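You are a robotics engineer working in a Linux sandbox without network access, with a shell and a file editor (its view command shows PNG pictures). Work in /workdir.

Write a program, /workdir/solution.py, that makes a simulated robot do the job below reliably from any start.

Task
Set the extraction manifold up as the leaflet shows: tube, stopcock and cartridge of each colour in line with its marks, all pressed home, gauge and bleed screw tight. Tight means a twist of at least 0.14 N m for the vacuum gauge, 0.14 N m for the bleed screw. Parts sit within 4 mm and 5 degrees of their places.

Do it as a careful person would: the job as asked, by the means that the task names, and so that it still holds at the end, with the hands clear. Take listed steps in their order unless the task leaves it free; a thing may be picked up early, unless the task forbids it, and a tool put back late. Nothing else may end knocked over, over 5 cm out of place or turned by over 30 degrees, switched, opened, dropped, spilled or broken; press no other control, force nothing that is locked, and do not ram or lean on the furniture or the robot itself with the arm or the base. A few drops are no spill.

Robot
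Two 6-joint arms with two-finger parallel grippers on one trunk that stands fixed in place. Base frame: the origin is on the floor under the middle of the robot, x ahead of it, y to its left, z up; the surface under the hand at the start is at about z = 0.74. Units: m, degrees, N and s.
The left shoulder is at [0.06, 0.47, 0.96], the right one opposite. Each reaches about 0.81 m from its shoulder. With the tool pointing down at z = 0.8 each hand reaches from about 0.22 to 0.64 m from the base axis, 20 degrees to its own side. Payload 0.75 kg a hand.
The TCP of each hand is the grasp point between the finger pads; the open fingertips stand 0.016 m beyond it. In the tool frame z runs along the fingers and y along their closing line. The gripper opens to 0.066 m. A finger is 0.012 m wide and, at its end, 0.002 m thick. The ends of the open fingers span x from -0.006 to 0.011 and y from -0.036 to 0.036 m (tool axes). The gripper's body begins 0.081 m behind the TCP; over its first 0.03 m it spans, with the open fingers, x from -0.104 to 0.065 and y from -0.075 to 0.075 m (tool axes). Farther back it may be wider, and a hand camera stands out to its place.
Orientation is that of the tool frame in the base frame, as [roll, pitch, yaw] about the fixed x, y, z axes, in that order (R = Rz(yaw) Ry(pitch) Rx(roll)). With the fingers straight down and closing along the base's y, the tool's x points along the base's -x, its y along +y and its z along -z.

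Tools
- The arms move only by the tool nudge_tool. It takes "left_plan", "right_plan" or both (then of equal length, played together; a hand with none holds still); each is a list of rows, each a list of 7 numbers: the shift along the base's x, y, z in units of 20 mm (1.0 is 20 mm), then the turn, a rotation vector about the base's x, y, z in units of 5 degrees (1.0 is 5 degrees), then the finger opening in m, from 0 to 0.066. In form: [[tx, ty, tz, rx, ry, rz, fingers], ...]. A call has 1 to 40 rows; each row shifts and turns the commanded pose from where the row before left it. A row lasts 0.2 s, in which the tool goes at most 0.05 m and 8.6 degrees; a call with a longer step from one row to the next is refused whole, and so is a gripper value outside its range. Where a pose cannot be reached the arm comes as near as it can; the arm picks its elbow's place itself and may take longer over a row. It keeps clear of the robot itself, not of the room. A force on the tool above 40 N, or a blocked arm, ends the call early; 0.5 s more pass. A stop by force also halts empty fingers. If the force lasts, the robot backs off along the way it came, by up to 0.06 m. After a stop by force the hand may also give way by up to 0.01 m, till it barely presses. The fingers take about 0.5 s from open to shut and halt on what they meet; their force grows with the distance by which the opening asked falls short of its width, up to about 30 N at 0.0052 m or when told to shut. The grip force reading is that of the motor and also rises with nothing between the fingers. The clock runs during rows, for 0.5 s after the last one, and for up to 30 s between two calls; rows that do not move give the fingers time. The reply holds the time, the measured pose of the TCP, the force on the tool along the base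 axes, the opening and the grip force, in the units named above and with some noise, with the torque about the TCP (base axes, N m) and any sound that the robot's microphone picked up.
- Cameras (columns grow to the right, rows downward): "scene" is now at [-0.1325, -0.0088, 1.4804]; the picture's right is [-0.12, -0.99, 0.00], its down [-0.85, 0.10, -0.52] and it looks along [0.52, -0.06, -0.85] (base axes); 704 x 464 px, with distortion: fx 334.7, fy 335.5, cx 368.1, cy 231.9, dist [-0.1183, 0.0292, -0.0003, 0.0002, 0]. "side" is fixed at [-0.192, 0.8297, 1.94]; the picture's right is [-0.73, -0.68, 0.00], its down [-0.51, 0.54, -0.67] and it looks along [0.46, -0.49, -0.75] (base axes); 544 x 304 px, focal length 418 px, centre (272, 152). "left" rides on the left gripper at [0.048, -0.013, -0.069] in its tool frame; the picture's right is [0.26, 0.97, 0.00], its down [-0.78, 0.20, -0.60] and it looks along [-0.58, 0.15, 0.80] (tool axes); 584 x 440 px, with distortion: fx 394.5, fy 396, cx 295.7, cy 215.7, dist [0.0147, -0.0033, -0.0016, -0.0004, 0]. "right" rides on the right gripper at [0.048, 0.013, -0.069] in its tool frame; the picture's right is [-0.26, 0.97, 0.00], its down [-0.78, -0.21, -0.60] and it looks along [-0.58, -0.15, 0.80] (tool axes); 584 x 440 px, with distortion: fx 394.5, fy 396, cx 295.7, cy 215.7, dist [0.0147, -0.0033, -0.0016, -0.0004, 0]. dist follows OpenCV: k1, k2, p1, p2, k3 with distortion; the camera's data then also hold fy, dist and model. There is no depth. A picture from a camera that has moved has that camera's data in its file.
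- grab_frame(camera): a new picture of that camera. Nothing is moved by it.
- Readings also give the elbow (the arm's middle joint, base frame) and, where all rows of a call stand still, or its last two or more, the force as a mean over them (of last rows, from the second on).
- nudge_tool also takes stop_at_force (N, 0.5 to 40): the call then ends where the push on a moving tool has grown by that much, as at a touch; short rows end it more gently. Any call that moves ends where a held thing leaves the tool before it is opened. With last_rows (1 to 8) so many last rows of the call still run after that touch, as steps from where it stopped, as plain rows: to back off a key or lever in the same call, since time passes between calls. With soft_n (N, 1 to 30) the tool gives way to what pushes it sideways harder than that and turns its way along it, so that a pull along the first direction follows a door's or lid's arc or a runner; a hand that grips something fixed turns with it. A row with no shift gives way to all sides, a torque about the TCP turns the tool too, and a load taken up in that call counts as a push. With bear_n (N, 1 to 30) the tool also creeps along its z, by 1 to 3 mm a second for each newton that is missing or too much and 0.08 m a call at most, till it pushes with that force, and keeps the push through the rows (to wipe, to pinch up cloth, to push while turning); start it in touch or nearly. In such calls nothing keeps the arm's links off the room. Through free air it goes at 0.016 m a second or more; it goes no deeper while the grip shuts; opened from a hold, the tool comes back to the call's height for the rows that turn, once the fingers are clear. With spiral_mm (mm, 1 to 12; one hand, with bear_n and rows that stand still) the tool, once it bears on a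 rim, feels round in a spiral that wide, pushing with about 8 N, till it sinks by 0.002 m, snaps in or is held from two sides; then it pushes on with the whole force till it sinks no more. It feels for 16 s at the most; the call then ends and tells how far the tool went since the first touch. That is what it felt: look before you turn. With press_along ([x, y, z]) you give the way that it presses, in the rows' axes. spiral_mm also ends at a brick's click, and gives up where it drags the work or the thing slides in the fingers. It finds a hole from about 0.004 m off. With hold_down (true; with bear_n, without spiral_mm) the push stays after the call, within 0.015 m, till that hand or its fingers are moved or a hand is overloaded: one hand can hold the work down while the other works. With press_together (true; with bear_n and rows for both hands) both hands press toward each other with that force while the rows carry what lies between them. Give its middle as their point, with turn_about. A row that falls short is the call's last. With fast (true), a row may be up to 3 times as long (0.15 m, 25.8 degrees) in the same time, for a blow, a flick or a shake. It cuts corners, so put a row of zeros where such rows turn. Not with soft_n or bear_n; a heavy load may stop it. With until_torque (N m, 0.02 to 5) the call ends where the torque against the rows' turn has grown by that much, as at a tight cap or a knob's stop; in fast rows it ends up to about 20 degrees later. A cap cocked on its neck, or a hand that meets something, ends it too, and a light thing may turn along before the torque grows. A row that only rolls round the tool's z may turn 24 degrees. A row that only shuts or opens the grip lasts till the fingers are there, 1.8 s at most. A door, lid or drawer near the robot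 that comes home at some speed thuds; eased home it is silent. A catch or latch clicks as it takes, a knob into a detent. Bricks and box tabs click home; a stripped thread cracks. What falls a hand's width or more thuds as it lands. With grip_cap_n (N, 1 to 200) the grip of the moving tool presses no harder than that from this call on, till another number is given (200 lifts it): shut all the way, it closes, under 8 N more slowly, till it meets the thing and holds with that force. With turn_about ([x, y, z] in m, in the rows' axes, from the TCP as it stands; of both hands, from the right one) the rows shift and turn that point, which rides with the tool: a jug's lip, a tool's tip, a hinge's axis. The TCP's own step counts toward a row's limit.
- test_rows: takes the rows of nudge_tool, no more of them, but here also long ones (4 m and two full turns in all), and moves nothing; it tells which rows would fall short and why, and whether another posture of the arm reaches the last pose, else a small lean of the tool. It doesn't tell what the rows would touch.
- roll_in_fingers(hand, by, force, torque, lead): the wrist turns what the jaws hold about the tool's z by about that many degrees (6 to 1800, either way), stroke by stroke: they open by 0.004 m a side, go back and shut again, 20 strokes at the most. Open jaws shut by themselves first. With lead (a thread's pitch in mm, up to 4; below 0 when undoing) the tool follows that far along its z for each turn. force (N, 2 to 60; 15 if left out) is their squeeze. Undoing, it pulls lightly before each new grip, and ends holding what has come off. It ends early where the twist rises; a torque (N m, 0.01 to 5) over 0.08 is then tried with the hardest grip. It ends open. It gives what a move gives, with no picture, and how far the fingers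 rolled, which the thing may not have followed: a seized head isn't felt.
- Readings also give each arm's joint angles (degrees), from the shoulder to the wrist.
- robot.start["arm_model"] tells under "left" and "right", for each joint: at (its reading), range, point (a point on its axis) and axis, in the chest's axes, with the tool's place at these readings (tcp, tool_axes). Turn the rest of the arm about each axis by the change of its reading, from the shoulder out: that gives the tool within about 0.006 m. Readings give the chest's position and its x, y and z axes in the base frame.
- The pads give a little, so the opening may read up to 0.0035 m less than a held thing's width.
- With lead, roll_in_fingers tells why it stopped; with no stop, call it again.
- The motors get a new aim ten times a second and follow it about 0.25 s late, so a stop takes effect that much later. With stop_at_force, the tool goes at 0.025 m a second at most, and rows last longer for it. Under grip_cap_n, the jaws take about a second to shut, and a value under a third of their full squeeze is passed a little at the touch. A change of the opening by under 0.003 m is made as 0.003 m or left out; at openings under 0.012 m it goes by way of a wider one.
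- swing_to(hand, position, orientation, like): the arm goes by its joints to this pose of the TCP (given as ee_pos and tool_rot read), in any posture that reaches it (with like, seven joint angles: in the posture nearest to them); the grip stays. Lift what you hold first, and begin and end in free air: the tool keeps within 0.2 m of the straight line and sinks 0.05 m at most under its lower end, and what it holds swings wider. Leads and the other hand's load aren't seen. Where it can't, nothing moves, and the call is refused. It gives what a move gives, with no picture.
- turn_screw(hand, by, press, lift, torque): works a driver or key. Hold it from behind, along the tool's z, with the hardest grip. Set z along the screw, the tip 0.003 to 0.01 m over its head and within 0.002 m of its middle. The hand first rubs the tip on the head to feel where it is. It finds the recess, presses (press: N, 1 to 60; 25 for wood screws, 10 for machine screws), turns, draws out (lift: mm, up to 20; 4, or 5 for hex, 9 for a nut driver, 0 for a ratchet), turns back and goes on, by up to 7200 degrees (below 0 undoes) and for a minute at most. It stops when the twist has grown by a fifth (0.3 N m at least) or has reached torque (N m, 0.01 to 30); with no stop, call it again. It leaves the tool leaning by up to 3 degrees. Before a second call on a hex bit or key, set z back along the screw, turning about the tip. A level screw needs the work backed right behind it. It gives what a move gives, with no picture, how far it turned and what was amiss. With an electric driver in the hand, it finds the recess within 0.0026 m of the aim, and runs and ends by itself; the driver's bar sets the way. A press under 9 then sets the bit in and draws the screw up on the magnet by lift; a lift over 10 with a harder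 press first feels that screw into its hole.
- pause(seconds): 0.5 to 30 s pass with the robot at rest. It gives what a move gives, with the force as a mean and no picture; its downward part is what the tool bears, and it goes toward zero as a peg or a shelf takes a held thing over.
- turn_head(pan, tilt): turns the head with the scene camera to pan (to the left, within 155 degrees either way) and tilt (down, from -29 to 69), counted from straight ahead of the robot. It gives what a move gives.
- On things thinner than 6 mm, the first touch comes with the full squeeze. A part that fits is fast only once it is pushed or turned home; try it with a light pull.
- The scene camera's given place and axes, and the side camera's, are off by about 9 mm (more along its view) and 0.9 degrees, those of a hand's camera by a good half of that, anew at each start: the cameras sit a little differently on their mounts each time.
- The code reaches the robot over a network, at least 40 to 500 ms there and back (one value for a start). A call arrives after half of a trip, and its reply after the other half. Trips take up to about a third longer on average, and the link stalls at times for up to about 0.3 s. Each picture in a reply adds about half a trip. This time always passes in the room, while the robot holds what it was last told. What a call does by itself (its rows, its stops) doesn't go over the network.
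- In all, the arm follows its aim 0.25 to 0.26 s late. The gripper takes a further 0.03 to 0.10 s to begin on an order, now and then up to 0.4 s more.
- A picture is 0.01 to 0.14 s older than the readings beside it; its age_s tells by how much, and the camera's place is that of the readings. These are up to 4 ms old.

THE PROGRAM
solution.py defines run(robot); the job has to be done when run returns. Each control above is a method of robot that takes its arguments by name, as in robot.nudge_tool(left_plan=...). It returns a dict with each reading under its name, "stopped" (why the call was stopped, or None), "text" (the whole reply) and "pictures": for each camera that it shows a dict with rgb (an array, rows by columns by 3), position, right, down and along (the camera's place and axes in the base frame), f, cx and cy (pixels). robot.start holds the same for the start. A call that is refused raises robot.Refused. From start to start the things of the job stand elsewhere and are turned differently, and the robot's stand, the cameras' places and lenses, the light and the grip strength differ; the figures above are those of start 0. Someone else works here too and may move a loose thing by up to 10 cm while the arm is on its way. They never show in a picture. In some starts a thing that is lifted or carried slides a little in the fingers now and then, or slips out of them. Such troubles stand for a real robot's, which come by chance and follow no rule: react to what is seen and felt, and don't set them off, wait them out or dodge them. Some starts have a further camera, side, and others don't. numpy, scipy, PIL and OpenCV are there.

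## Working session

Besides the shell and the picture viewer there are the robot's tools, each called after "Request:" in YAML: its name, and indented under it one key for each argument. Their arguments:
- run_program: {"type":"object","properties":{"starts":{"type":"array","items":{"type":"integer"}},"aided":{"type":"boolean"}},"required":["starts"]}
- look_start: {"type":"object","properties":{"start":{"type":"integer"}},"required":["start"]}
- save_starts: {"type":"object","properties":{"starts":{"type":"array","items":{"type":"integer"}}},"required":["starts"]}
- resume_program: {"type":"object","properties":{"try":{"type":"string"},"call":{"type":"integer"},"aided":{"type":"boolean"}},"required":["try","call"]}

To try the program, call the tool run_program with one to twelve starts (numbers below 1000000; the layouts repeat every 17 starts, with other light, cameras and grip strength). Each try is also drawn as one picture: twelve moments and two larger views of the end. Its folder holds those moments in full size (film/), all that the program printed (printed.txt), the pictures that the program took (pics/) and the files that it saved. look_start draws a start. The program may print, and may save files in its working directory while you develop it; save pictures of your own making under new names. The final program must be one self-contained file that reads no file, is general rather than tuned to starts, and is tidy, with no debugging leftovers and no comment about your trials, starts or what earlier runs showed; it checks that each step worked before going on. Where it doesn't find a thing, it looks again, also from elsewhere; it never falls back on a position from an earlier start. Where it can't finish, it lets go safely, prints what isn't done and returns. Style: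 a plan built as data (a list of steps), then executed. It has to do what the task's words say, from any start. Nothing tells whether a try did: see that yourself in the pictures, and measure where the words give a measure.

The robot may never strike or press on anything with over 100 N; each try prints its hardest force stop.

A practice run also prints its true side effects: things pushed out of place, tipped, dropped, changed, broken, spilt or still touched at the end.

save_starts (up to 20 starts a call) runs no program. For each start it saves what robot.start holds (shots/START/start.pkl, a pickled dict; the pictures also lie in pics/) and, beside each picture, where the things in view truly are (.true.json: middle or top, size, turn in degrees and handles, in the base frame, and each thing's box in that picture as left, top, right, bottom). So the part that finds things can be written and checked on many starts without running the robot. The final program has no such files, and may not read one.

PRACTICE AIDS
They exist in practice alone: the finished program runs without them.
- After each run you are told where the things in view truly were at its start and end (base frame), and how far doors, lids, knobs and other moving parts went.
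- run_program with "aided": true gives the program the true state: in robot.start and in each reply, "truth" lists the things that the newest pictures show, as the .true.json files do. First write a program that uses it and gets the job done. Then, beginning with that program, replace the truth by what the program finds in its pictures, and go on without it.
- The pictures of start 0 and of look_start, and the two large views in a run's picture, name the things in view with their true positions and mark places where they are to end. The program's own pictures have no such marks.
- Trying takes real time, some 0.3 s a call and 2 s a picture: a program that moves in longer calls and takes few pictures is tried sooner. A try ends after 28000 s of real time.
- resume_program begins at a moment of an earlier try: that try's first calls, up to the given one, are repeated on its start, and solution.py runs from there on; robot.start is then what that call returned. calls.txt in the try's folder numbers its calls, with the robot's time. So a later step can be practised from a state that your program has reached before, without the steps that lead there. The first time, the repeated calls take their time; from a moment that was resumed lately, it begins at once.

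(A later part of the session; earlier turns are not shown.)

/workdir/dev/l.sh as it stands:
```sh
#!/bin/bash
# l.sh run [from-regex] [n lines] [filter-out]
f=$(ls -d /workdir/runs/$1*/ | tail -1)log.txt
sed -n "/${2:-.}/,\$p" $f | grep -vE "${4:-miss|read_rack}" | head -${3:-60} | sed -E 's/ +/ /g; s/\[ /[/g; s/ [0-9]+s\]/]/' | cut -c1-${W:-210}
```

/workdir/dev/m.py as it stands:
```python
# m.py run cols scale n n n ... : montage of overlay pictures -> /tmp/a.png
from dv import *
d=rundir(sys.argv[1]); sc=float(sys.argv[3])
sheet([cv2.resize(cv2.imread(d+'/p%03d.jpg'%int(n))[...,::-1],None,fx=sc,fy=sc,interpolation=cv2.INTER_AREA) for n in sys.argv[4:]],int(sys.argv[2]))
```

```bash
cd /workdir/dev; ./l.sh 036_start34 '===== red stop' 32 'miss|nudge' | cut -c1-170; ./l.sh 036_start46 '===== red stop' 24 'miss|nudge' | cut -c1-170
```

```text
[448] ===== red stopcock right cost 0.13 tilt 20 head 102 turns 0 0
[450] fit p146 find<look<approach<fetch s0.98 w0.98 d0.27 n384 ch [-0.1 0.3 -0.4] [0.1 0. -0.1]
[452] fit p147 glance<look<line_up<approach s0.95 w0.92 d0.17 n297 ch [0.1 -0.2 0. ] [-0.1 -0. 0.1]
[456] fit p148 glance<look<line_up<approach s0.89 w0.84 d0.19 n272 ch [0.1 -0.3 0.2] [-0.2 0. -0. ]
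[459] fit p149 regard_load<fetch<fit s0.80 w0.67 d1.36 n66 ch [0.4 0.3 0. ] [0.6 0.1 -0.4]
[461] fit p150 regard_load<look<approach<insert s0.69 w0.53 d1.42 n63 ch [0.4 0.2 0. ] [0.6 0.1 -0.4]
[461] fit p150 find<look<approach<insert s0.91 w0.83 d0.38 n294 ch [0.6 0.3 0.6] [-0.5 -0.1 -0.3]
[463] fit p151 regard_load<glance<look<line_up s0.65 w0.47 d1.44 n65 ch [0.4 0.3 0. ] [0.6 0.1 -0.5]
[463] fit p151 glance<look<line_up<approach s0.88 w0.67 d0.64 n181 ch [-1.2 0.5 -1.1] [-0.3 0.1 0.4]
[465] fit p152 regard_load<glance<look<line_up s0.71 w0.49 d1.42 n65 ch [0.4 0.3 0. ] [0.6 0.1 -0.6]
[465] fit p152 glance<look<line_up<approach s0.75 w0.46 d0.72 n229 ch [-0.7 0.2 -0.5] [-0.2 0.1 -0.1]
[465] over (0, 0) (-0.3 -0.4 11.9|-0.1 0.0 -0.1)
[465] TRUE red stopcock in lid [-76. -4. 137.] yaw 0.0 tilts 0 1 foot [0.859, 0.895] base [0.365, -0.04, 0.832] -96.0
[467] fit p153 regard_load<glance<snap_in<insert s0.68 w0.61 d1.45 n71 ch [0.4 0. 0.6] [-2.5 -0.6 -1.9]
[467] fit p153 glance<snap_in<insert<deliver s0.72 w0.37 d0.72 n215 ch [-0.4 0.3 -0.2] [-0.1 0.1 0.1]
[467] load (-0.4 -0.4 10.2|-2.4 -0.4 -1.2) slid (0.2 -0.9 1.7|-2.5 -0.5 -1.8)
[467] TRUE red stopcock in lid [-76.1 -3. 135. ] yaw -1.0 tilts 0 4 foot [0.856, 0.894] base [0.365, -0.04, 0.832] -96.0
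[469] fit p154 regard_load<tug<snap_in<insert s0.77 w0.69 d1.44 n70 ch [0.4 0. 0.6] [-2.5 -0.6 -2.1]
[469] fit p154 tug<snap_in<insert<deliver s0.79 w0.42 d0.88 n157 ch [0.4 -0.1 -5.4] [-0.1 0.3 0.1]
[469] TUG risen 10.3 lid -0.3 (-1.4 0.8 20.7|-2.1 -0.8 -1.5)
[472] fit p155 regard_load<glance<look<line_up s0.82 w0.72 d1.37 n70 ch [0.4 0.1 0.6] [-2.5 -0.6 -1.9]
[472] fit p155 glance<look<line_up<insert s0.74 w0.50 d0.76 n219 ch [0.2 0.5 0.1] [-0. 0. -0.]
[474] fit p156 regard_load<glance<look<line_up s0.80 w0.71 d1.37 n70 ch [0.4 0.1 0.6] [-2.6 -0.6 -1.9]
[474] fit p156 glance<look<line_up<insert s0.74 w0.48 d0.79 n210 ch [-0.3 -0.1 -0.2] [-0.1 0.1 0. ]
[474] over (-1.2, 0) (1.2 -1.9 11.9|-0.3 -0.4 -0.0)
[474] TRUE red stopcock in lid [-74.9 -4.9 136. ] yaw 0.0 tilts 0 2 foot [0.858, 0.895] base [0.365, -0.04, 0.832] -96.0
[476] fit p157 regard_load<glance<snap_in<insert s0.45 w0.28 d1.65 n65 ch [0.3 1. 0.8] [-0.5 -0.4 -2. ]
[476] fit p157 regard_load<glance<snap_in<insert s0.77 w0.64 d1.39 n75 ch [0.4 0.6 0.5] [-7.4 -1.6 -2.7]
[476] SLIDE glance<snap_in<insert<deliver (0.0 0.5 -0.1|-4.8 -1.0 -0.7) s0.77
[476] fit p157 glance<snap_in<insert<deliver s0.75 w0.42 d0.88 n184 ch [-0.2 -0. -0.3] [-0.1 0.1 0. ]
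[476] load (0.9 -1.3 8.9|-4.2 -0.8 -0.6) slid (0.6 -2.7 1.9|-7.4 -1.5 -2.6)
[476] TRUE red stopcock in lid [-75. -3.9 134. ] yaw 0.0 tilts 0 5 foot [0.855, 0.893] base [0.365, -0.04, 0.832] -96.0
[357] ===== red stopcock right cost 0.14 tilt 20 head 102 turns 0 0
[359] fit p116 find<look<approach<fetch s0.98 w0.98 d0.23 n431 ch [-0.5 -0.7 -0.4] [0.1 0.1 0. ]
[361] fit p117 glance<look<line_up<approach s0.95 w0.91 d0.17 n311 ch [-0.2 0.1 -0. ] [-0.1 0. -0. ]
[363] fit p118 glance<look<line_up<approach s0.88 w0.70 d0.18 n283 ch [0.1 -0.2 0.1] [-0.2 0.1 0. ]
[366] fit p119 regard_load<fetch<fit s0.87 w0.83 d1.30 n64 ch [0.8 0.2 0.4] [1.4 0.9 -1.6]
[368] fit p120 regard_load<look<approach<insert s0.68 w0.45 d1.44 n66 ch [0.7 0.3 0.3] [1.4 0.6 -1.6]
[368] fit p120 find<look<approach<insert s0.94 w0.86 d0.34 n323 ch [0.5 0.6 0.2] [-0.2 -0.2 -0.3]
[370] fit p121 regard_load<glance<look<line_up s0.74 w0.57 d1.40 n66 ch [0.8 0.3 0.4] [1.4 0.7 -1.7]
[370] fit p121 glance<look<line_up<approach s0.85 w0.68 d0.52 n181 ch [-1.2 0.1 -0.6] [-0.2 0.1 0.4]
[372] fit p122 regard_load<glance<look<line_up s0.73 w0.59 d1.42 n65 ch [0.8 0.3 0.4] [1.3 0.6 -1.4]
[372] fit p122 glance<look<line_up<approach s0.80 w0.50 d0.62 n215 ch [-0.2 0.5 -0.2] [-0.1 0.1 -0. ]
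[372] over (0, 0) (0.5 0.3 11.8|-0.0 0.1 -0.0)
[372] TRUE red stopcock in lid [-74. -3.3 138. ] yaw -1.0 tilts 0 1 foot [0.859, 0.896] base [0.331, -0.026, 0.832] -91.0
[374] fit p123 regard_load<glance<snap_in<insert s0.81 w0.75 d1.37 n65 ch [0.9 0.2 0.5] [0.8 0.3 -2. ]
[374] fit p123 glance<snap_in<insert<deliver s0.74 w0.56 d0.62 n233 ch [-0.1 -0.1 -0.3] [-0.1 0. -0.1]
[374] load (0.2 -0.1 7.8|-0.3 -0.3 -0.4) slid (0.2 -0.5 0.7|0.8 0.2 -1.8)
[374] TRUE red stopcock in lid [-75. -3.3 133. ] yaw -1.0 tilts 0 1 foot [0.855, 0.892] base [0.331, -0.026, 0.832] -91.0
[376] fit p124 regard_load<tug<snap_in<insert s0.85 w0.79 d1.38 n62 ch [0.9 0.3 0.5] [0.7 0.1 -2.1]
[376] fit p124 tug<snap_in<insert<deliver s0.86 w0.65 d0.65 n190 ch [0. -0.2 -4.7] [-0.1 0.3 0.2]
[376] TUG risen 8.9 lid -0.3 (0.0 0.3 17.0|-0.4 -1.2 -0.7)
[381] fit p125 regard_load<glance<look<line_up s0.83 w0.74 d1.39 n65 ch [0.9 0.2 0.6] [0.8 0.2 -2. ]
[381] fit p125 glance<look<line_up<insert s0.75 w0.49 d0.62 n227 ch [-0.2 -0.2 -0.1] [-0.1 0. 0.1]
[381] over (-1.2, 0) (-0.5 -0.9 12.2|0.1 0.2 0.4)
[381] TRUE red stopcock in lid [-75.9 -4.3 138. ] yaw -1.0 tilts 0 1 foot [0.859, 0.896] base [0.331, -0.026, 0.832] -91.0
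```

```bash
cd /workdir/dev; python m.py 036_start34 2 1.3 150 152; ./l.sh 036_start34 '===== red stop' 120 'miss|nudge|fit p' | grep -E 'over|TRUE' | cut -c1-120 | sed -n '1,60p' | grep -A2 -E 'over \(-1.8, -1.8'; ./l.sh 036_start34 '===== yellow stop' 20 'miss|nudge|regard' | cut -c1-150
```

```text
[506] over (-1.8, -1.8) (2.7 -1.6 12.3|-0.5 -0.2 0.1)
[506] TRUE red stopcock in lid [-73.9 -4.8 137. ] yaw 0.0 tilts 0 2 foot [0.858, 0.895] base [0.365, -0.04, 0.832] -96.0
[508] TRUE red stopcock in lid [-74. -3.5 128. ] yaw -1.0 tilts 0 2 foot [0.85, 0.887] base [0.365, -0.04, 0.832] -95.0
--
[572] over (-1.8, -1.8) (2.6 -1.6 11.0|0.2 0.0 -0.2)
[572] TRUE yellow stopcock in lid [-38.7 -5.4 136. ] yaw 0.0 tilts 0 2 foot [0.858, 0.895] base [0.366, -0.039, 0.832] -
[574] TRUE yellow stopcock in lid [-39.8 -4.5 128. ] yaw -1.0 tilts 0 1 foot [0.85, 0.886] base [0.365, -0.039, 0.832] -
[516] ===== yellow stopcock right cost 0.08 tilt 10 head 102 turns 0 0
[518] fit p175 find<look<approach<fetch s0.96 w0.93 d0.36 n243 ch [0.6 -0.5 0.8] [-0.1 0.1 0. ]
[520] fit p176 glance<look<line_up<approach s0.95 w0.92 d0.22 n233 ch [-0.1 -0.2 0.2] [-0.2 0. 0. ]
[523] fit p177 glance<look<line_up<approach s0.87 w0.75 d0.30 n255 ch [0.3 0.1 -0.1] [-0.1 0.1 -0. ]
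[528] fit p179 find<look<approach<insert s0.87 w0.82 d0.47 n272 ch [1.6 -1.3 1. ] [-0.1 0. 0.1]
[530] fit p180 glance<look<line_up<approach s0.90 w0.84 d0.49 n281 ch [-0.4 0.4 -1.1] [-0.4 0.2 0.1]
[532] fit p181 glance<look<line_up<approach s0.82 w0.71 d0.55 n338 ch [-0.2 0.3 -0.3] [-0.3 0.1 -0. ]
[532] over (0, 0) (0.4 0.2 13.4|-0.0 -0.1 0.3)
[532] TRUE yellow stopcock in lid [-40.8 -3.6 139. ] yaw 0.0 tilts 0 1 foot [0.861, 0.897] base [0.366, -0.039, 0.832] -95.0
[534] fit p182 glance<snap_in<insert<deliver s0.77 w0.41 d0.67 n311 ch [-0.1 -0.2 -0.4] [-0.2 0.1 0. ]
[534] load (0.1 -0.0 7.4|-0.6 -0.2 -0.4) slid (0.1 -0.5 -0.1|-0.6 0.0 -0.8)
[534] TRUE yellow stopcock in lid [-40.8 -3.6 133. ] yaw -1.0 tilts 0 1 foot [0.855, 0.891] base [0.366, -0.039, 0.832] -95.0
[536] fit p183 tug<snap_in<insert<deliver s0.83 w0.62 d0.64 n310 ch [0.2 -0.2 -4.1] [-0.6 0.3 0.1]
[536] TUG risen 10.3 lid 1.0 (-0.1 0.5 16.7|0.1 -0.6 -0.6)
[538] fit p184 glance<look<line_up<insert s0.73 w0.43 d0.72 n323 ch [-0.1 0.6 0.1] [-0.1 0. -0. ]
[538] over (-1.2, 0) (1.0 -1.8 10.7|0.0 -0.2 -0.1)
[538] TRUE yellow stopcock in lid [-40.7 -5.6 136. ] yaw -1.0 tilts 0 1 foot [0.858, 0.894] base [0.366, -0.039, 0.832] -95.0
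[540] fit p185 glance<snap_in<insert<deliver s0.77 w0.40 d0.70 n308 ch [-0.1 -0.3 -0.3] [-0.1 0. 0. ]
[540] load (-0.1 -0.6 8.0|0.3 0.4 0.2) slid (0.1 -0.4 -0.1|-0.4 0.1 -0.9)
[540] TRUE yellow stopcock in lid [-40.8 -4.6 133. ] yaw -1.0 tilts 0 1 foot [0.855, 0.892] base [0.366, -0.039, 0.832] -95.0
```

View /tmp/a.png

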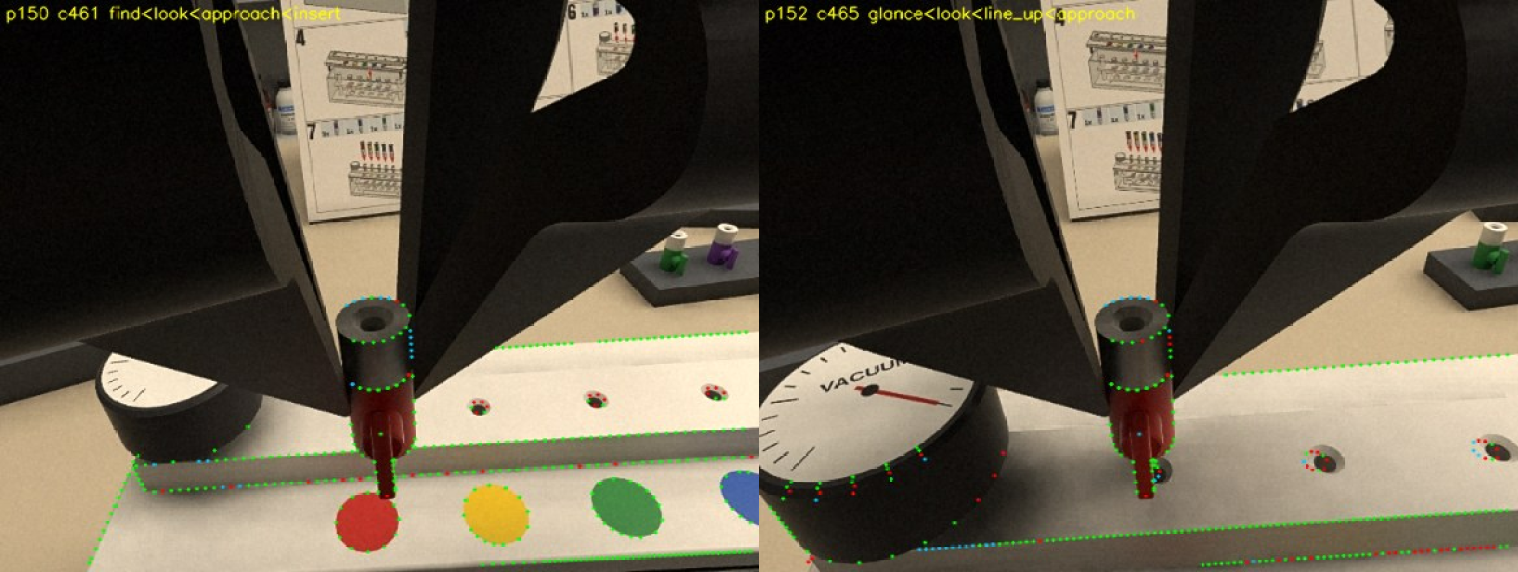

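```bash
cd /workdir/dev && wc -l p*.py dbg.py drun.py && cat b.sh mk.sh && cat p10_fitter.py
```

```text
   427 p10_fitter.py
   290 p11_crew.py
   220 p12_strays.py
    10 p13_run.py
   106 p1_base.py
   168 p2_solids.py
   292 p3_vision.py
   202 p4_things.py
   216 p5_arm.py
   131 p6_bench.py
   226 p7_hand.py
   104 p8_racks.py
   252 p9_plan.py
    13 plot.py
    98 dbg.py
    29 drun.py
  2784 total
#!/bin/bash
# [D='{"red tube":[12]}'] [T=tries] b.sh [last step] [run call] -> dev solution.py
cd /workdir/dev; R=None; [ -n "$2" ] && R="'$(ls -d /workdir/runs/$2*/ | tail -1)ck$3.pkl'"
echo "RESUME, LAST, TRIES = $R, ${1:-99}, ${T:-12}; DROPS.update(${D:-})" > /tmp/cfg.py
./mk.sh p1_base.py p2_solids.py p3_vision.py p4_things.py p5_arm.py p6_bench.py p7_hand.py p8_racks.py p9_plan.py p10_fitter.py p12_strays.py p11_crew.py dbg.py /tmp/cfg.py drun.py
#!/bin/bash
# mk.sh parts... -> solution.py
cd /workdir/dev; python - "$@" <<'P'
import sys
open('/workdir/solution.py','w').write('\n\n\n'.join(open(p).read().strip('\n') for p in sys.argv[1:])+'\n')
P
python -m py_compile /workdir/solution.py
python names.py /workdir/solution.py
# ----------------------------------------------------------------------------------------------
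# Fetching and fitting
# ----------------------------------------------------------------------------------------------

# One way to do an errand: the thing's pose in its source's and its target's axes, and the tool's in its own.
Choice = namedtuple("Choice", "cost hand errand start seat grip")
# The forces (N) tried on a push fit: while it is held, and then with the fingertips on its top.
HELD_PRESSES, TOP_PRESSES = (10, 16, 21, 26), (22, 27, 32)
# How deep (mm) it must have entered before each of the former, and after the last.
DEPTHS = (0.7, 0.7, 2.5, 3, 3)
# Where a part is set down in search of its hole, one try after the other (mm ahead and to the left).
PECKS = ((0, 0), (-1.2, 0), (0, 1.2), (0, -1.2), (1.2, 0), (-1.8, 1.8), (-1.8, -1.8), (-2.8, 0))
# The twist (N m, beyond the wrist's friction) that ends a stroke, that is aimed at, and that will do.
SNUG, TIGHT, TIGHT_ENOUGH = 0.15, 0.24, 0.17
# The camera looks forward past the fingertips, so it sees more of what is below from a little way back.
STEP_BACK = pose((20 * MM, 0, -5 * MM))


class Fitter(Hand):
    """A hand that takes things from their places and fits them."""

    choice, tried = None, ()

    def send(self, aims, **options):
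        stopped = super().send(aims, **options)
        if self.load and not self.opening and not self.holds(HANDLING[self.choice.errand.kind].width):
            errand, self.load, self.choice = self.choice.errand, None, None
            log('AT', fmt(self.tool)); truth(errand.name)  #D
            self.bench.lose(errand.source, errand.part, self.tool[:3, 3])
            raise Trouble(f"the {errand.name} has slipped out of the fingers")
        return stopped

    def cost_at(self, tool, opening, rise=0.04, least=-np.inf):
        """What it costs to come down to a pose with the fingers open; infinite if the arm cannot, or if
        the hand has less room than the least."""
        cost = max(self.strain(tool), self.strain(lift(rise) @ tool))
        for height in (0, 0.012, 0.025, 0.04):
            if np.isfinite(cost):
                gap = self.clearance([lift(height) @ tool], hand_points(opening))
                cost += 0.5 * ramp(gap, 6 * MM, -2 * MM) ** 2 if gap > least else np.inf
        return cost

    def best_turn(self, errand, thing, place, grip, rise):
        """What it costs to hold the errand's thing at a place on another, and that place turned as is best."""
        if not errand.part and thing is errand.target:
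            return max(self.strain(lift(height) @ thing.frame @ place @ grip) for height in (0, rise)), place
        directed, stowed = bool(HANDLING[errand.kind].headings), thing is errand.target and thing.is_rack
        options = []
        for angle in range(-180, 180, 15) if stowed or not directed else (0,):
            turned = place @ planar(0, 0, angle)
            cost = self.cost_at(thing.frame @ turned @ grip, opening_for(errand.kind), rise, -MM if stowed else -np.inf)
            options.append((cost + directed * stowed * abs(angle) / 400, turned))
        return min(options, key=lambda option: option[0])

    def best_seat(self, errand, grip):
        return self.best_turn(errand, errand.target, errand.seat, grip, errand.entry + HOVER / 2)

    def choose(self, errand):
        """The best way for this hand to do an errand."""
        choices, start = [], errand.start
        with errand.source.lacking(errand.part):
            for grip, awkward in grips_for(errand.kind):
                awkward += 0.08 * sum(np.allclose(grip, c.grip) for c in self.tried if c.errand.name == errand.name)
                fetch, turned = self.best_turn(errand, errand.source, start, grip, 0.04)
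                fit, seat = self.best_seat(errand, grip)
                choices.append(Choice(awkward + fetch + fit, self, errand, turned, seat, grip))
        return min(choices, key=lambda choice: choice.cost)

    def approach(self, thing, goal, focus, heights, point):
        """Comes down toward the pose goal() by the given heights over it, with a look at the thing from each."""
        def vantage():
            return self.vantage(lift(heights[0]) @ goal(), apply(thing.frame, focus))

        self.travel(vantage()[0])
        self.look(thing, focus, first=True)
        self.line_up(thing, lambda: lift(heights[1]) @ goal(), focus, point, 4 * MM, vantage()[1])
        self.line_up(thing, lambda: lift(heights[2]) @ goal(), focus, point, 1.3 * MM)

    def line_up(self, thing, goal, focus, point, within, *way):
        """Moves and looks by turns until a point of the tool is where the pose goal() puts it."""
        for attempt in range(5):
            self.go(*way[attempt:], goal(), within=within, step=10 * MM, point=point)
            self.look(thing, focus)
            if self.miss(goal(), point) < within * (1 + 0.3 * attempt):
                return
            if self.resting and attempt:
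                break
        raise Trouble(f"the {self.side} hand does not get into line with the {thing.name}")

    def holds(self, width):
        return abs(self.width + 1.5 * MM - width * MM) < 3 * MM

    def close_on(self, name, width):
        opening = self.opening
        self.grip(0)
        if not self.holds(width):
            self.grip(opening)
            raise Trouble(f"the {name} is not between the fingers")

    def rise(self, height=0.05):
        self.go(self.within_reach(lift(height) @ self.tool), step=10 * MM, within=12 * MM)

    def lower(self, target):
        """Goes gently down to a pose that something may keep it from."""
        self.glide(target, step=5 * MM, free=False)

    def let_go(self, opening, height=0.05):
        self.grip(opening)
        self.load = self.choice = None
        self.rise(height)

    def fetch(self, choice):
        errand, source, handling = choice.errand, choice.errand.source, HANDLING[choice.errand.kind]
        focus = apply(choice.start @ choice.grip, PAD)
        self.opening, self.tried = opening_for(errand.kind, choice.start), (*self.tried, choice)
        self.approach(source, lambda: source.frame @ choice.start @ choice.grip, focus, (0.065, 0.035, 0), PAD)
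        grip = inverse(self.tool) @ source.frame @ choice.start
        try:
            self.close_on(errand.name, handling.width)
        except Trouble:
            self.bench.lose(source, errand.part, self.tool[:3, 3])
            raise
        if errand.part:
            model = Model(part_solids(errand.part))
            del source.holds[errand.part]
        else:
            model, source.frame = source.model, None
        self.load, self.choice = Load(model, grip, grip), choice
        self.rise()
        self.regard_load(self.picture())

    def set_down(self, frame):
        """Sets the load down anyhow; it is a stray until it has been looked at."""
        errand = self.choice.errand
        log('SPOT', fmt(frame))  #D
        self.travel(lift(0.025) @ frame @ inverse(self.load.grip))
        self.regard_load(self.picture())
        self.lower(lift(-2 * MM) @ frame @ inverse(self.load.grip))
        self.ease()
        self.bench.lose(errand.source, errand.part, frame[:3, 3])
        self.let_go(opening_for(errand.kind))

    def put_back(self):
        """Gets rid of the load: a part goes back to where it was, the carrier or the lid to the side of the bench."""
        errand, start = self.choice.errand, self.choice.start
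        if errand.source.is_rack:
            self.choice = self.choice._replace(errand=errand._replace(target=errand.source, seat=start))
            self.insert(errand.source, start)
        else:
            self.set_down(errand.source.frame if errand.part else free_spot(self.bench, self, inverse(self.load.grip)))

    def load_over(self, frame):
        """How high the load is over the given pose."""
        self.regard_load(self.picture())
        log('load', fmt(inverse(frame) @ self.tool @ self.load.grip), 'slid', fmt(self.choice.grip @ self.load.grip))  #D
        return (self.tool @ self.load.grip - frame)[2, 3]

    def insert(self, target, seat):
        """Lowers the part in the hand into its hole, makes it fast there as its kind needs, and leaves it."""
        errand, shift = self.choice.errand, PECKS[0]
        enter = self.snap_in if errand.kind in BANDS else self.thread_in
        if errand.kind == "tube" or target.is_rack:
            enter = self.slide_in
        mouth, heights = seat[:3, 3] + UP * errand.entry, errand.entry + np.array([HOVER, 15 * MM, 4 * MM])

        def goal():
            tool = target.frame @ seat @ inverse(self.load.grip)
            return pose(apply(planar(0, 0, heading_of(tool)), np.r_[shift, 0] * MM)) @ tool

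        self.approach(target, goal, mouth, heights, self.load.grip[:3, 3])
        self.snapped = False
        for shift in PECKS:
            if shift != PECKS[0]:
                self.line_up(target, lambda: lift(heights[2]) @ goal(), mouth, self.load.grip[:3, 3], 1.3 * MM)
            log('over', shift, fmt(inverse(target.frame @ seat) @ self.tool @ self.load.grip)); rel(target.name, errand.name)  #D
            if enter(errand, seat, goal()):
                break
        else:
            raise Trouble(f"the {errand.name} does not go into its hole")
        rel(target.name, errand.name)  #D
        target.holds[errand.part] = seat_of(errand.part, seat)
        self.let_go(opening_for(errand.kind), 0.025)
        if self.check_part(target, errand.part) is None:
            self.travel(self.vantage(self.tool, apply(target.frame, mouth))[0])
            if self.check_part(target, errand.part) is None:
                self.bench.lose(target, errand.part, apply(target.frame, mouth))
                raise Trouble(f"the {errand.name} has not stayed in its place")
        rel(target.name, errand.name)  #D
        if enter == self.snap_in and not self.snapped:
            self.press_top(target, errand.part)
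        self.rise(0.025)

    def slide_in(self, errand, seat, goal):
        """Lowers a loose fit through its mouth and down to its seat; tells whether it got there."""
        for height, allowed in ((max(errand.entry - 12 * MM, 0), errand.entry - 4 * MM), (-1.5 * MM, 4.5 * MM)):
            self.lower(lift(height) @ goal)
            if self.load_over(errand.target.frame @ seat) > allowed:
                self.lower(lift(errand.entry + 5 * MM) @ goal)
                return False
        self.ease()
        return True

    def snap_in(self, errand, seat, goal):
        """Sets a push fit on its hole; if it enters, presses it upright, harder and harder until it snaps home.
        Tells whether it has entered."""
        target = errand.target
        self.push(lift(errand.entry - 2 * MM) @ goal, 5)
        for force, depth in zip(HELD_PRESSES + (0,), DEPTHS):
            if self.snapped:
                break
            self.glance(target, seat[:3, 3] + UP * errand.entry)
            height = (self.tool @ self.load.grip - target.frame @ seat)[2, 3]
            log('load', fmt(inverse(target.frame @ seat) @ self.tool @ self.load.grip), 'slid', fmt(self.choice.grip @ self.load.grip)); rel(target.name, errand.name)  #D
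            if height > errand.entry - depth * MM and not self.tug(target, seat):
                return False
            if force:
                self.push(lift(height) @ target.frame @ seat @ inverse(self.load.grip), force)
                log('PUSH', force, self.snapped)  #D
        self.ease()
        return True

    def thread_in(self, errand, seat, goal):
        """Sets a screw on its hole and gives it a short turn; tells whether the thread has caught."""
        self.lower(lift(-3 * MM) @ goal)
        self.load_over(errand.target.frame @ seat)  #D
        axis = pose((errand.target.frame @ seat)[:3, 3])
        self.lower(axis @ planar(0, 0, -25) @ inverse(axis) @ lift(-3 * MM) @ goal)
        caught = self.tug(errand.target, seat)
        if caught:
            self.ease()
        return caught

    def tug(self, target, seat):
        """Pulls the part up out of its hole. If its target comes along instead, it sets both down again and
        returns True."""
        before = self.tool
        for height in (10 * MM, 15 * MM, 20 * MM):
            self.lower(lift(height) @ before)
            picture, risen = self.picture(), (self.tool - before)[2, 3]
            self.regard_load(picture)
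            fit = Fit(picture, target.model, self.scene(target.model), lift(risen / 2) @ target.frame,
                      (1, 1, 5, 1.3, 1.3, 0.5), seat[:3, 3], (24, 8, 4))
            log('TUG', 'risen %.1f lid %.1f' % (risen * 1e3, risen * 500 + fit.change[2] * 1e3), fmt(inverse(fit.frame @ seat) @ self.tool @ self.load.grip))  #D
            if risen / 2 + fit.change[2] > max(2 * MM, risen / 3):
                break
            if (self.tool @ self.load.grip - fit.frame @ seat)[2, 3] > self.choice.errand.entry + 2 * MM:
                return False
        self.push(before, 5)
        return True

    def press_top(self, lid, part):
        """Presses a push fit that stands in its hole home with the tips of the shut fingers."""
        top = apply(lid.seat(part), UP * Model(part_solids(part)).corners[:, 2].max())
        tilt = 180 - lean_of(self.tool)
        tips = np.array([3.5 + min(tilt, 5), 0, 16]) * MM
        rotation = self.tool[:3, :3]

        def goal():
            return pose(apply(lid.frame, top), rotation) @ pose(-tips)

        self.go(lift(0.015) @ goal(), step=10 * MM, within=4 * MM)
        self.grip(0)
        for force in TOP_PRESSES:
            self.line_up(lid, lambda: lift(5 * MM) @ goal(), top, tips, 1.3 * MM)
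            self.push(goal(), force)
            log('TOP', force, self.snapped, (self.tool - goal())[:3, 3].round(4) * 1e3)  #D
            if self.snapped:
                break
        self.rise(0.015)
        self.grip(opening_for(part.kind))
        if not self.snapped:
            raise Trouble(f"the {part.colour} {part.kind} does not snap home")

    def check_part(self, thing, part):
        """How a part stands to its seat; None if it is not seen there."""
        seat = thing.seat(part)
        with thing.lacking(part):
            picture = self.glance(thing, seat[:3, 3]).matches.picture
            fit = Fit(picture, Model(part_solids(part)), self.scene(None), thing.frame @ seat, (1, 1, 4, 2, 2, 8),
                      searches=(24, 10, 6, 4))
        log('CHECK', part.kind, fmt(inverse(thing.frame @ seat) @ fit.frame), 's%.2f' % fit.support)  #D
        return inverse(thing.frame @ seat) @ fit.frame if fit.support > 0.35 else None

    def tighten(self, lid, part):
        """Turns a screw that stands in its thread, stroke by stroke, until it is tight."""
        handling, x = HANDLING[part.kind], lid.holds[part][0]
        heading = self.bearing(apply(lid.frame, (x * MM, 0, 0))) + 80 - yaw_of(lid.frame)
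        grip = tool_pose(UP * (handling.height + 5) * MM, heading)

        def goal():
            return lid.frame @ lid.seat(part) @ grip

        self.opening, frictions, nips = handling.opening * MM, [], 0
        self.approach(lid, goal, apply(lid.seat(part), UP * 0.03), (0.06, 0.03, 0), PAD)
        for _ in range(24):
            self.close_on(part.kind, handling.width)
            stopped, twist = self.roll(range(4, 161, 4), force=2, until_torque=SNUG)
            friction = np.median(frictions or [0.06])
            log('STROKE %.2f' % twist, 'z%.1f' % lid.holds[part][1], bool(stopped))  #D
            if stopped or twist > friction + SNUG:
                tight = self.nip(friction) > TIGHT_ENOUGH
            else:
                tight, frictions = False, frictions + [twist]
            self.grip(handling.opening * MM)
            self.go(goal(), within=2.5 * MM)
            off = self.check_part(lid, part)
            if off is not None:
                lid.holds[part] = (x, lid.holds[part][1] + 0.7 * off[2, 3] / MM)
            if tight and lid.holds[part][1] < THREAD_END + 2.5:
                lid.holds[part] = (x, THREAD_END)
                return self.rise()
            nips += tight
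            if nips > 2:
                break
            if self.miss(goal()) > 1.7 * MM:
                self.go(goal(), within=1.7 * MM)
        raise Trouble(f"the {part.kind} does not come tight in its seat")

    def nip(self, friction):
        """Turns on in small steps; returns the twist that the screw has taken."""
        twists = [self.roll([3] * 3)[1] - friction]
        while len(twists) < 9 and np.mean(twists[-2:]) < TIGHT or len(twists) < 2:
            twists.append(self.roll([3] * 3)[1] - friction)
        log('NIP', np.round(twists, 2), 'friction %.2f' % friction)  #D
        return np.mean(twists[-2:])

    def limb(self, tool):
        """Points along the gripper and the forearm."""
        body, wrist = apply(tool, [-UP * 0.09, -UP * self.linkage.hand])
        return np.vstack([np.linspace(body, wrist, 4), np.linspace(wrist, self.linkage.shoulder + UP * 0.25, 8)])

    def viewpoints(self, thing, height, distances, shunned=None):
        """Poses from which all of a thing shows, the best first; they keep away from the shunned points."""
        place, rated = thing.frame[:3, 3] + UP * height, []
        for swing, tilt, distance in product(range(-60, 61, 20), (30, 20, 10), distances):
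            heading = self.bearing(place) + swing
            view = self.view(place, heading, tilt, distance)
            cost = self.strain(view) + abs(swing) / 250 - tilt / 100 + distance
            cost += 0.4 * np.cos(np.radians(heading - yaw_of(thing.frame))) ** 2
            if shunned is not None and cdist(self.limb(view), shunned).min() < 0.25:
                continue
            if np.isfinite(cost):
                rated.append((cost, heading, view))
        while rated:
            _, heading, view = min(rated, key=lambda rating: rating[0])
            rated = [rating for rating in rated if abs(rating[1] - heading) > 1]
            yield view

    def seek(self, thing, manner=FIRST_LOOK):
        """Where a thing is, from a view of all of it."""
        if not self.load:
            self.opening = WIDEST
        for view in islice(self.viewpoints(thing, 0.04, (0.3, 0.34)), 3):
            self.travel(view, within=10 * MM)
            fit = self.find(self.picture(), thing, manner=manner)
            if fit:
                return fit.frame
        raise Lost(thing)

    def inspect(self, thing):
        self.settle(thing, self.seek(thing))

    def overlooks(self, place, distance, swings):
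        """Poses from which a place shows from one side after the other."""
        for swing in swings:
            rated = []
            for tilt in (-15, 0, 15, 30):
                view = self.view(place, self.bearing(place) + swing, tilt, distance)
                while self.clearance([view], hand_points(WIDEST)) < 0.04:
                    view = lift(0.01) @ view
                rated.append((self.strain(view) + abs(tilt - 15) / 100, view))
            cost, view = min(rated, key=lambda rating: rating[0])
            if np.isfinite(cost):
                yield view

    def surplus(self, place):
        """What shows from here beyond the map, which is first brought up to date round a place."""
        picture = self.picture()
        for thing in self.bench.things:
            if thing is thing.stack[-1] and thing is not self.bench.leaflet and np.linalg.norm(thing.frame[:3, 3] - place) < 0.2:
                fit = Fit(picture, thing.model, self.scene(thing.model), thing.frame, **FIRST_LOOK)
                if sound(fit):
                    thing.move_to(fit.frame)
        return Surplus(picture, self.scene(None), self.bench)

    def watch(self, holder, tank, earlier):
        """From where it is, sees how the other hand's load stands to the tank, and places the tank on the
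        map by that. Returns where it sees the tank, which it may have seen from here before, or None."""
        picture, (model, grip, _) = self.picture(), holder.load
        grasp, rim = fingers(holder.width), UP * TANK_RIM * MM
        load = Fit(picture, model, self.scene(None) + [(grasp, holder.tool)], holder.tool @ grip,
                   (5, 5, 5, 1.5, 1.5, 2), inverse(grip)[:3, 3], (20, 8, 4))
        if not sound(load):
            return None
        others = [(model, load.frame), (grasp, load.frame @ inverse(grip))]
        fit = earlier is not None and Fit(picture, tank.model, self.scene(tank.model) + others, earlier, pivot=rim, **NEXT_LOOK)
        if not (fit and sound(fit)):
            fit = self.find(picture, tank, rim, FIRST_LOOK, others)
        if fit: log('link', (load.change[:3] * 1e3).round(1), 'rel', fmt(inverse(fit.frame) @ load.frame)); rel('tank', holder.choice.errand.kind)  #D
        if fit and holder.settle(tank, holder.tool @ grip @ inverse(load.frame) @ fit.frame, rim) > MOVED:
            raise Moved("the tank has moved")
        return fit and fit.frame

    def shift_tank(self, tank, wall, frames):
        """Takes the open tank by a wall and carries it, just off the bench, through the frames."""
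        frames = [tank.frame] + frames[1:]
        grips = [held_at((wall.x, wall.y, WALL_HEIGHT), wall.heading, tilt) for tilt in np.linspace(0, wall.tilt, 5)]
        grip = min(grips, key=lambda grip: 0.1 * (1 + grip[2, 2]) / 0.25 + max(
            stretch_cost(self.stretch(lift(0.02) @ frame @ grip)) for frame in frames))
        self.opening = 26 * MM
        self.travel(self.within_reach(lift(0.06) @ tank.frame @ grip @ STEP_BACK))
        marker = tank.stack[-1]
        fit = Fit(self.picture(), marker.model, self.scene(marker.model), marker.frame, **FIRST_LOOK)
        if fit.support < 0.5 or self.settle(marker, fit.frame) > MOVED:
            raise Lost(marker)
        self.go(lift(0.025) @ tank.frame @ grip, step=10 * MM, within=3 * MM)
        self.go(tank.frame @ grip, step=10 * MM)
        self.close_on("tank's wall", 6.5)
        if self.glide(*[lift(0.02) @ frame @ grip for frame in frames], step=10 * MM, free=False):
            reached = self.tool @ inverse(grip)
            frames.append(planar(*reached[:2, 3], yaw_of(reached), BENCH))
        self.lower(frames[-1] @ grip)
        self.ease()
        tank.move_to(self.tool @ inverse(grip))
        self.let_go(22 * MM)
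        self.inspect(tank.stack[-1])
        log('goal', fmt(frames[-1]), 'tank', fmt(tank.frame)); truth('tank')  #D
```

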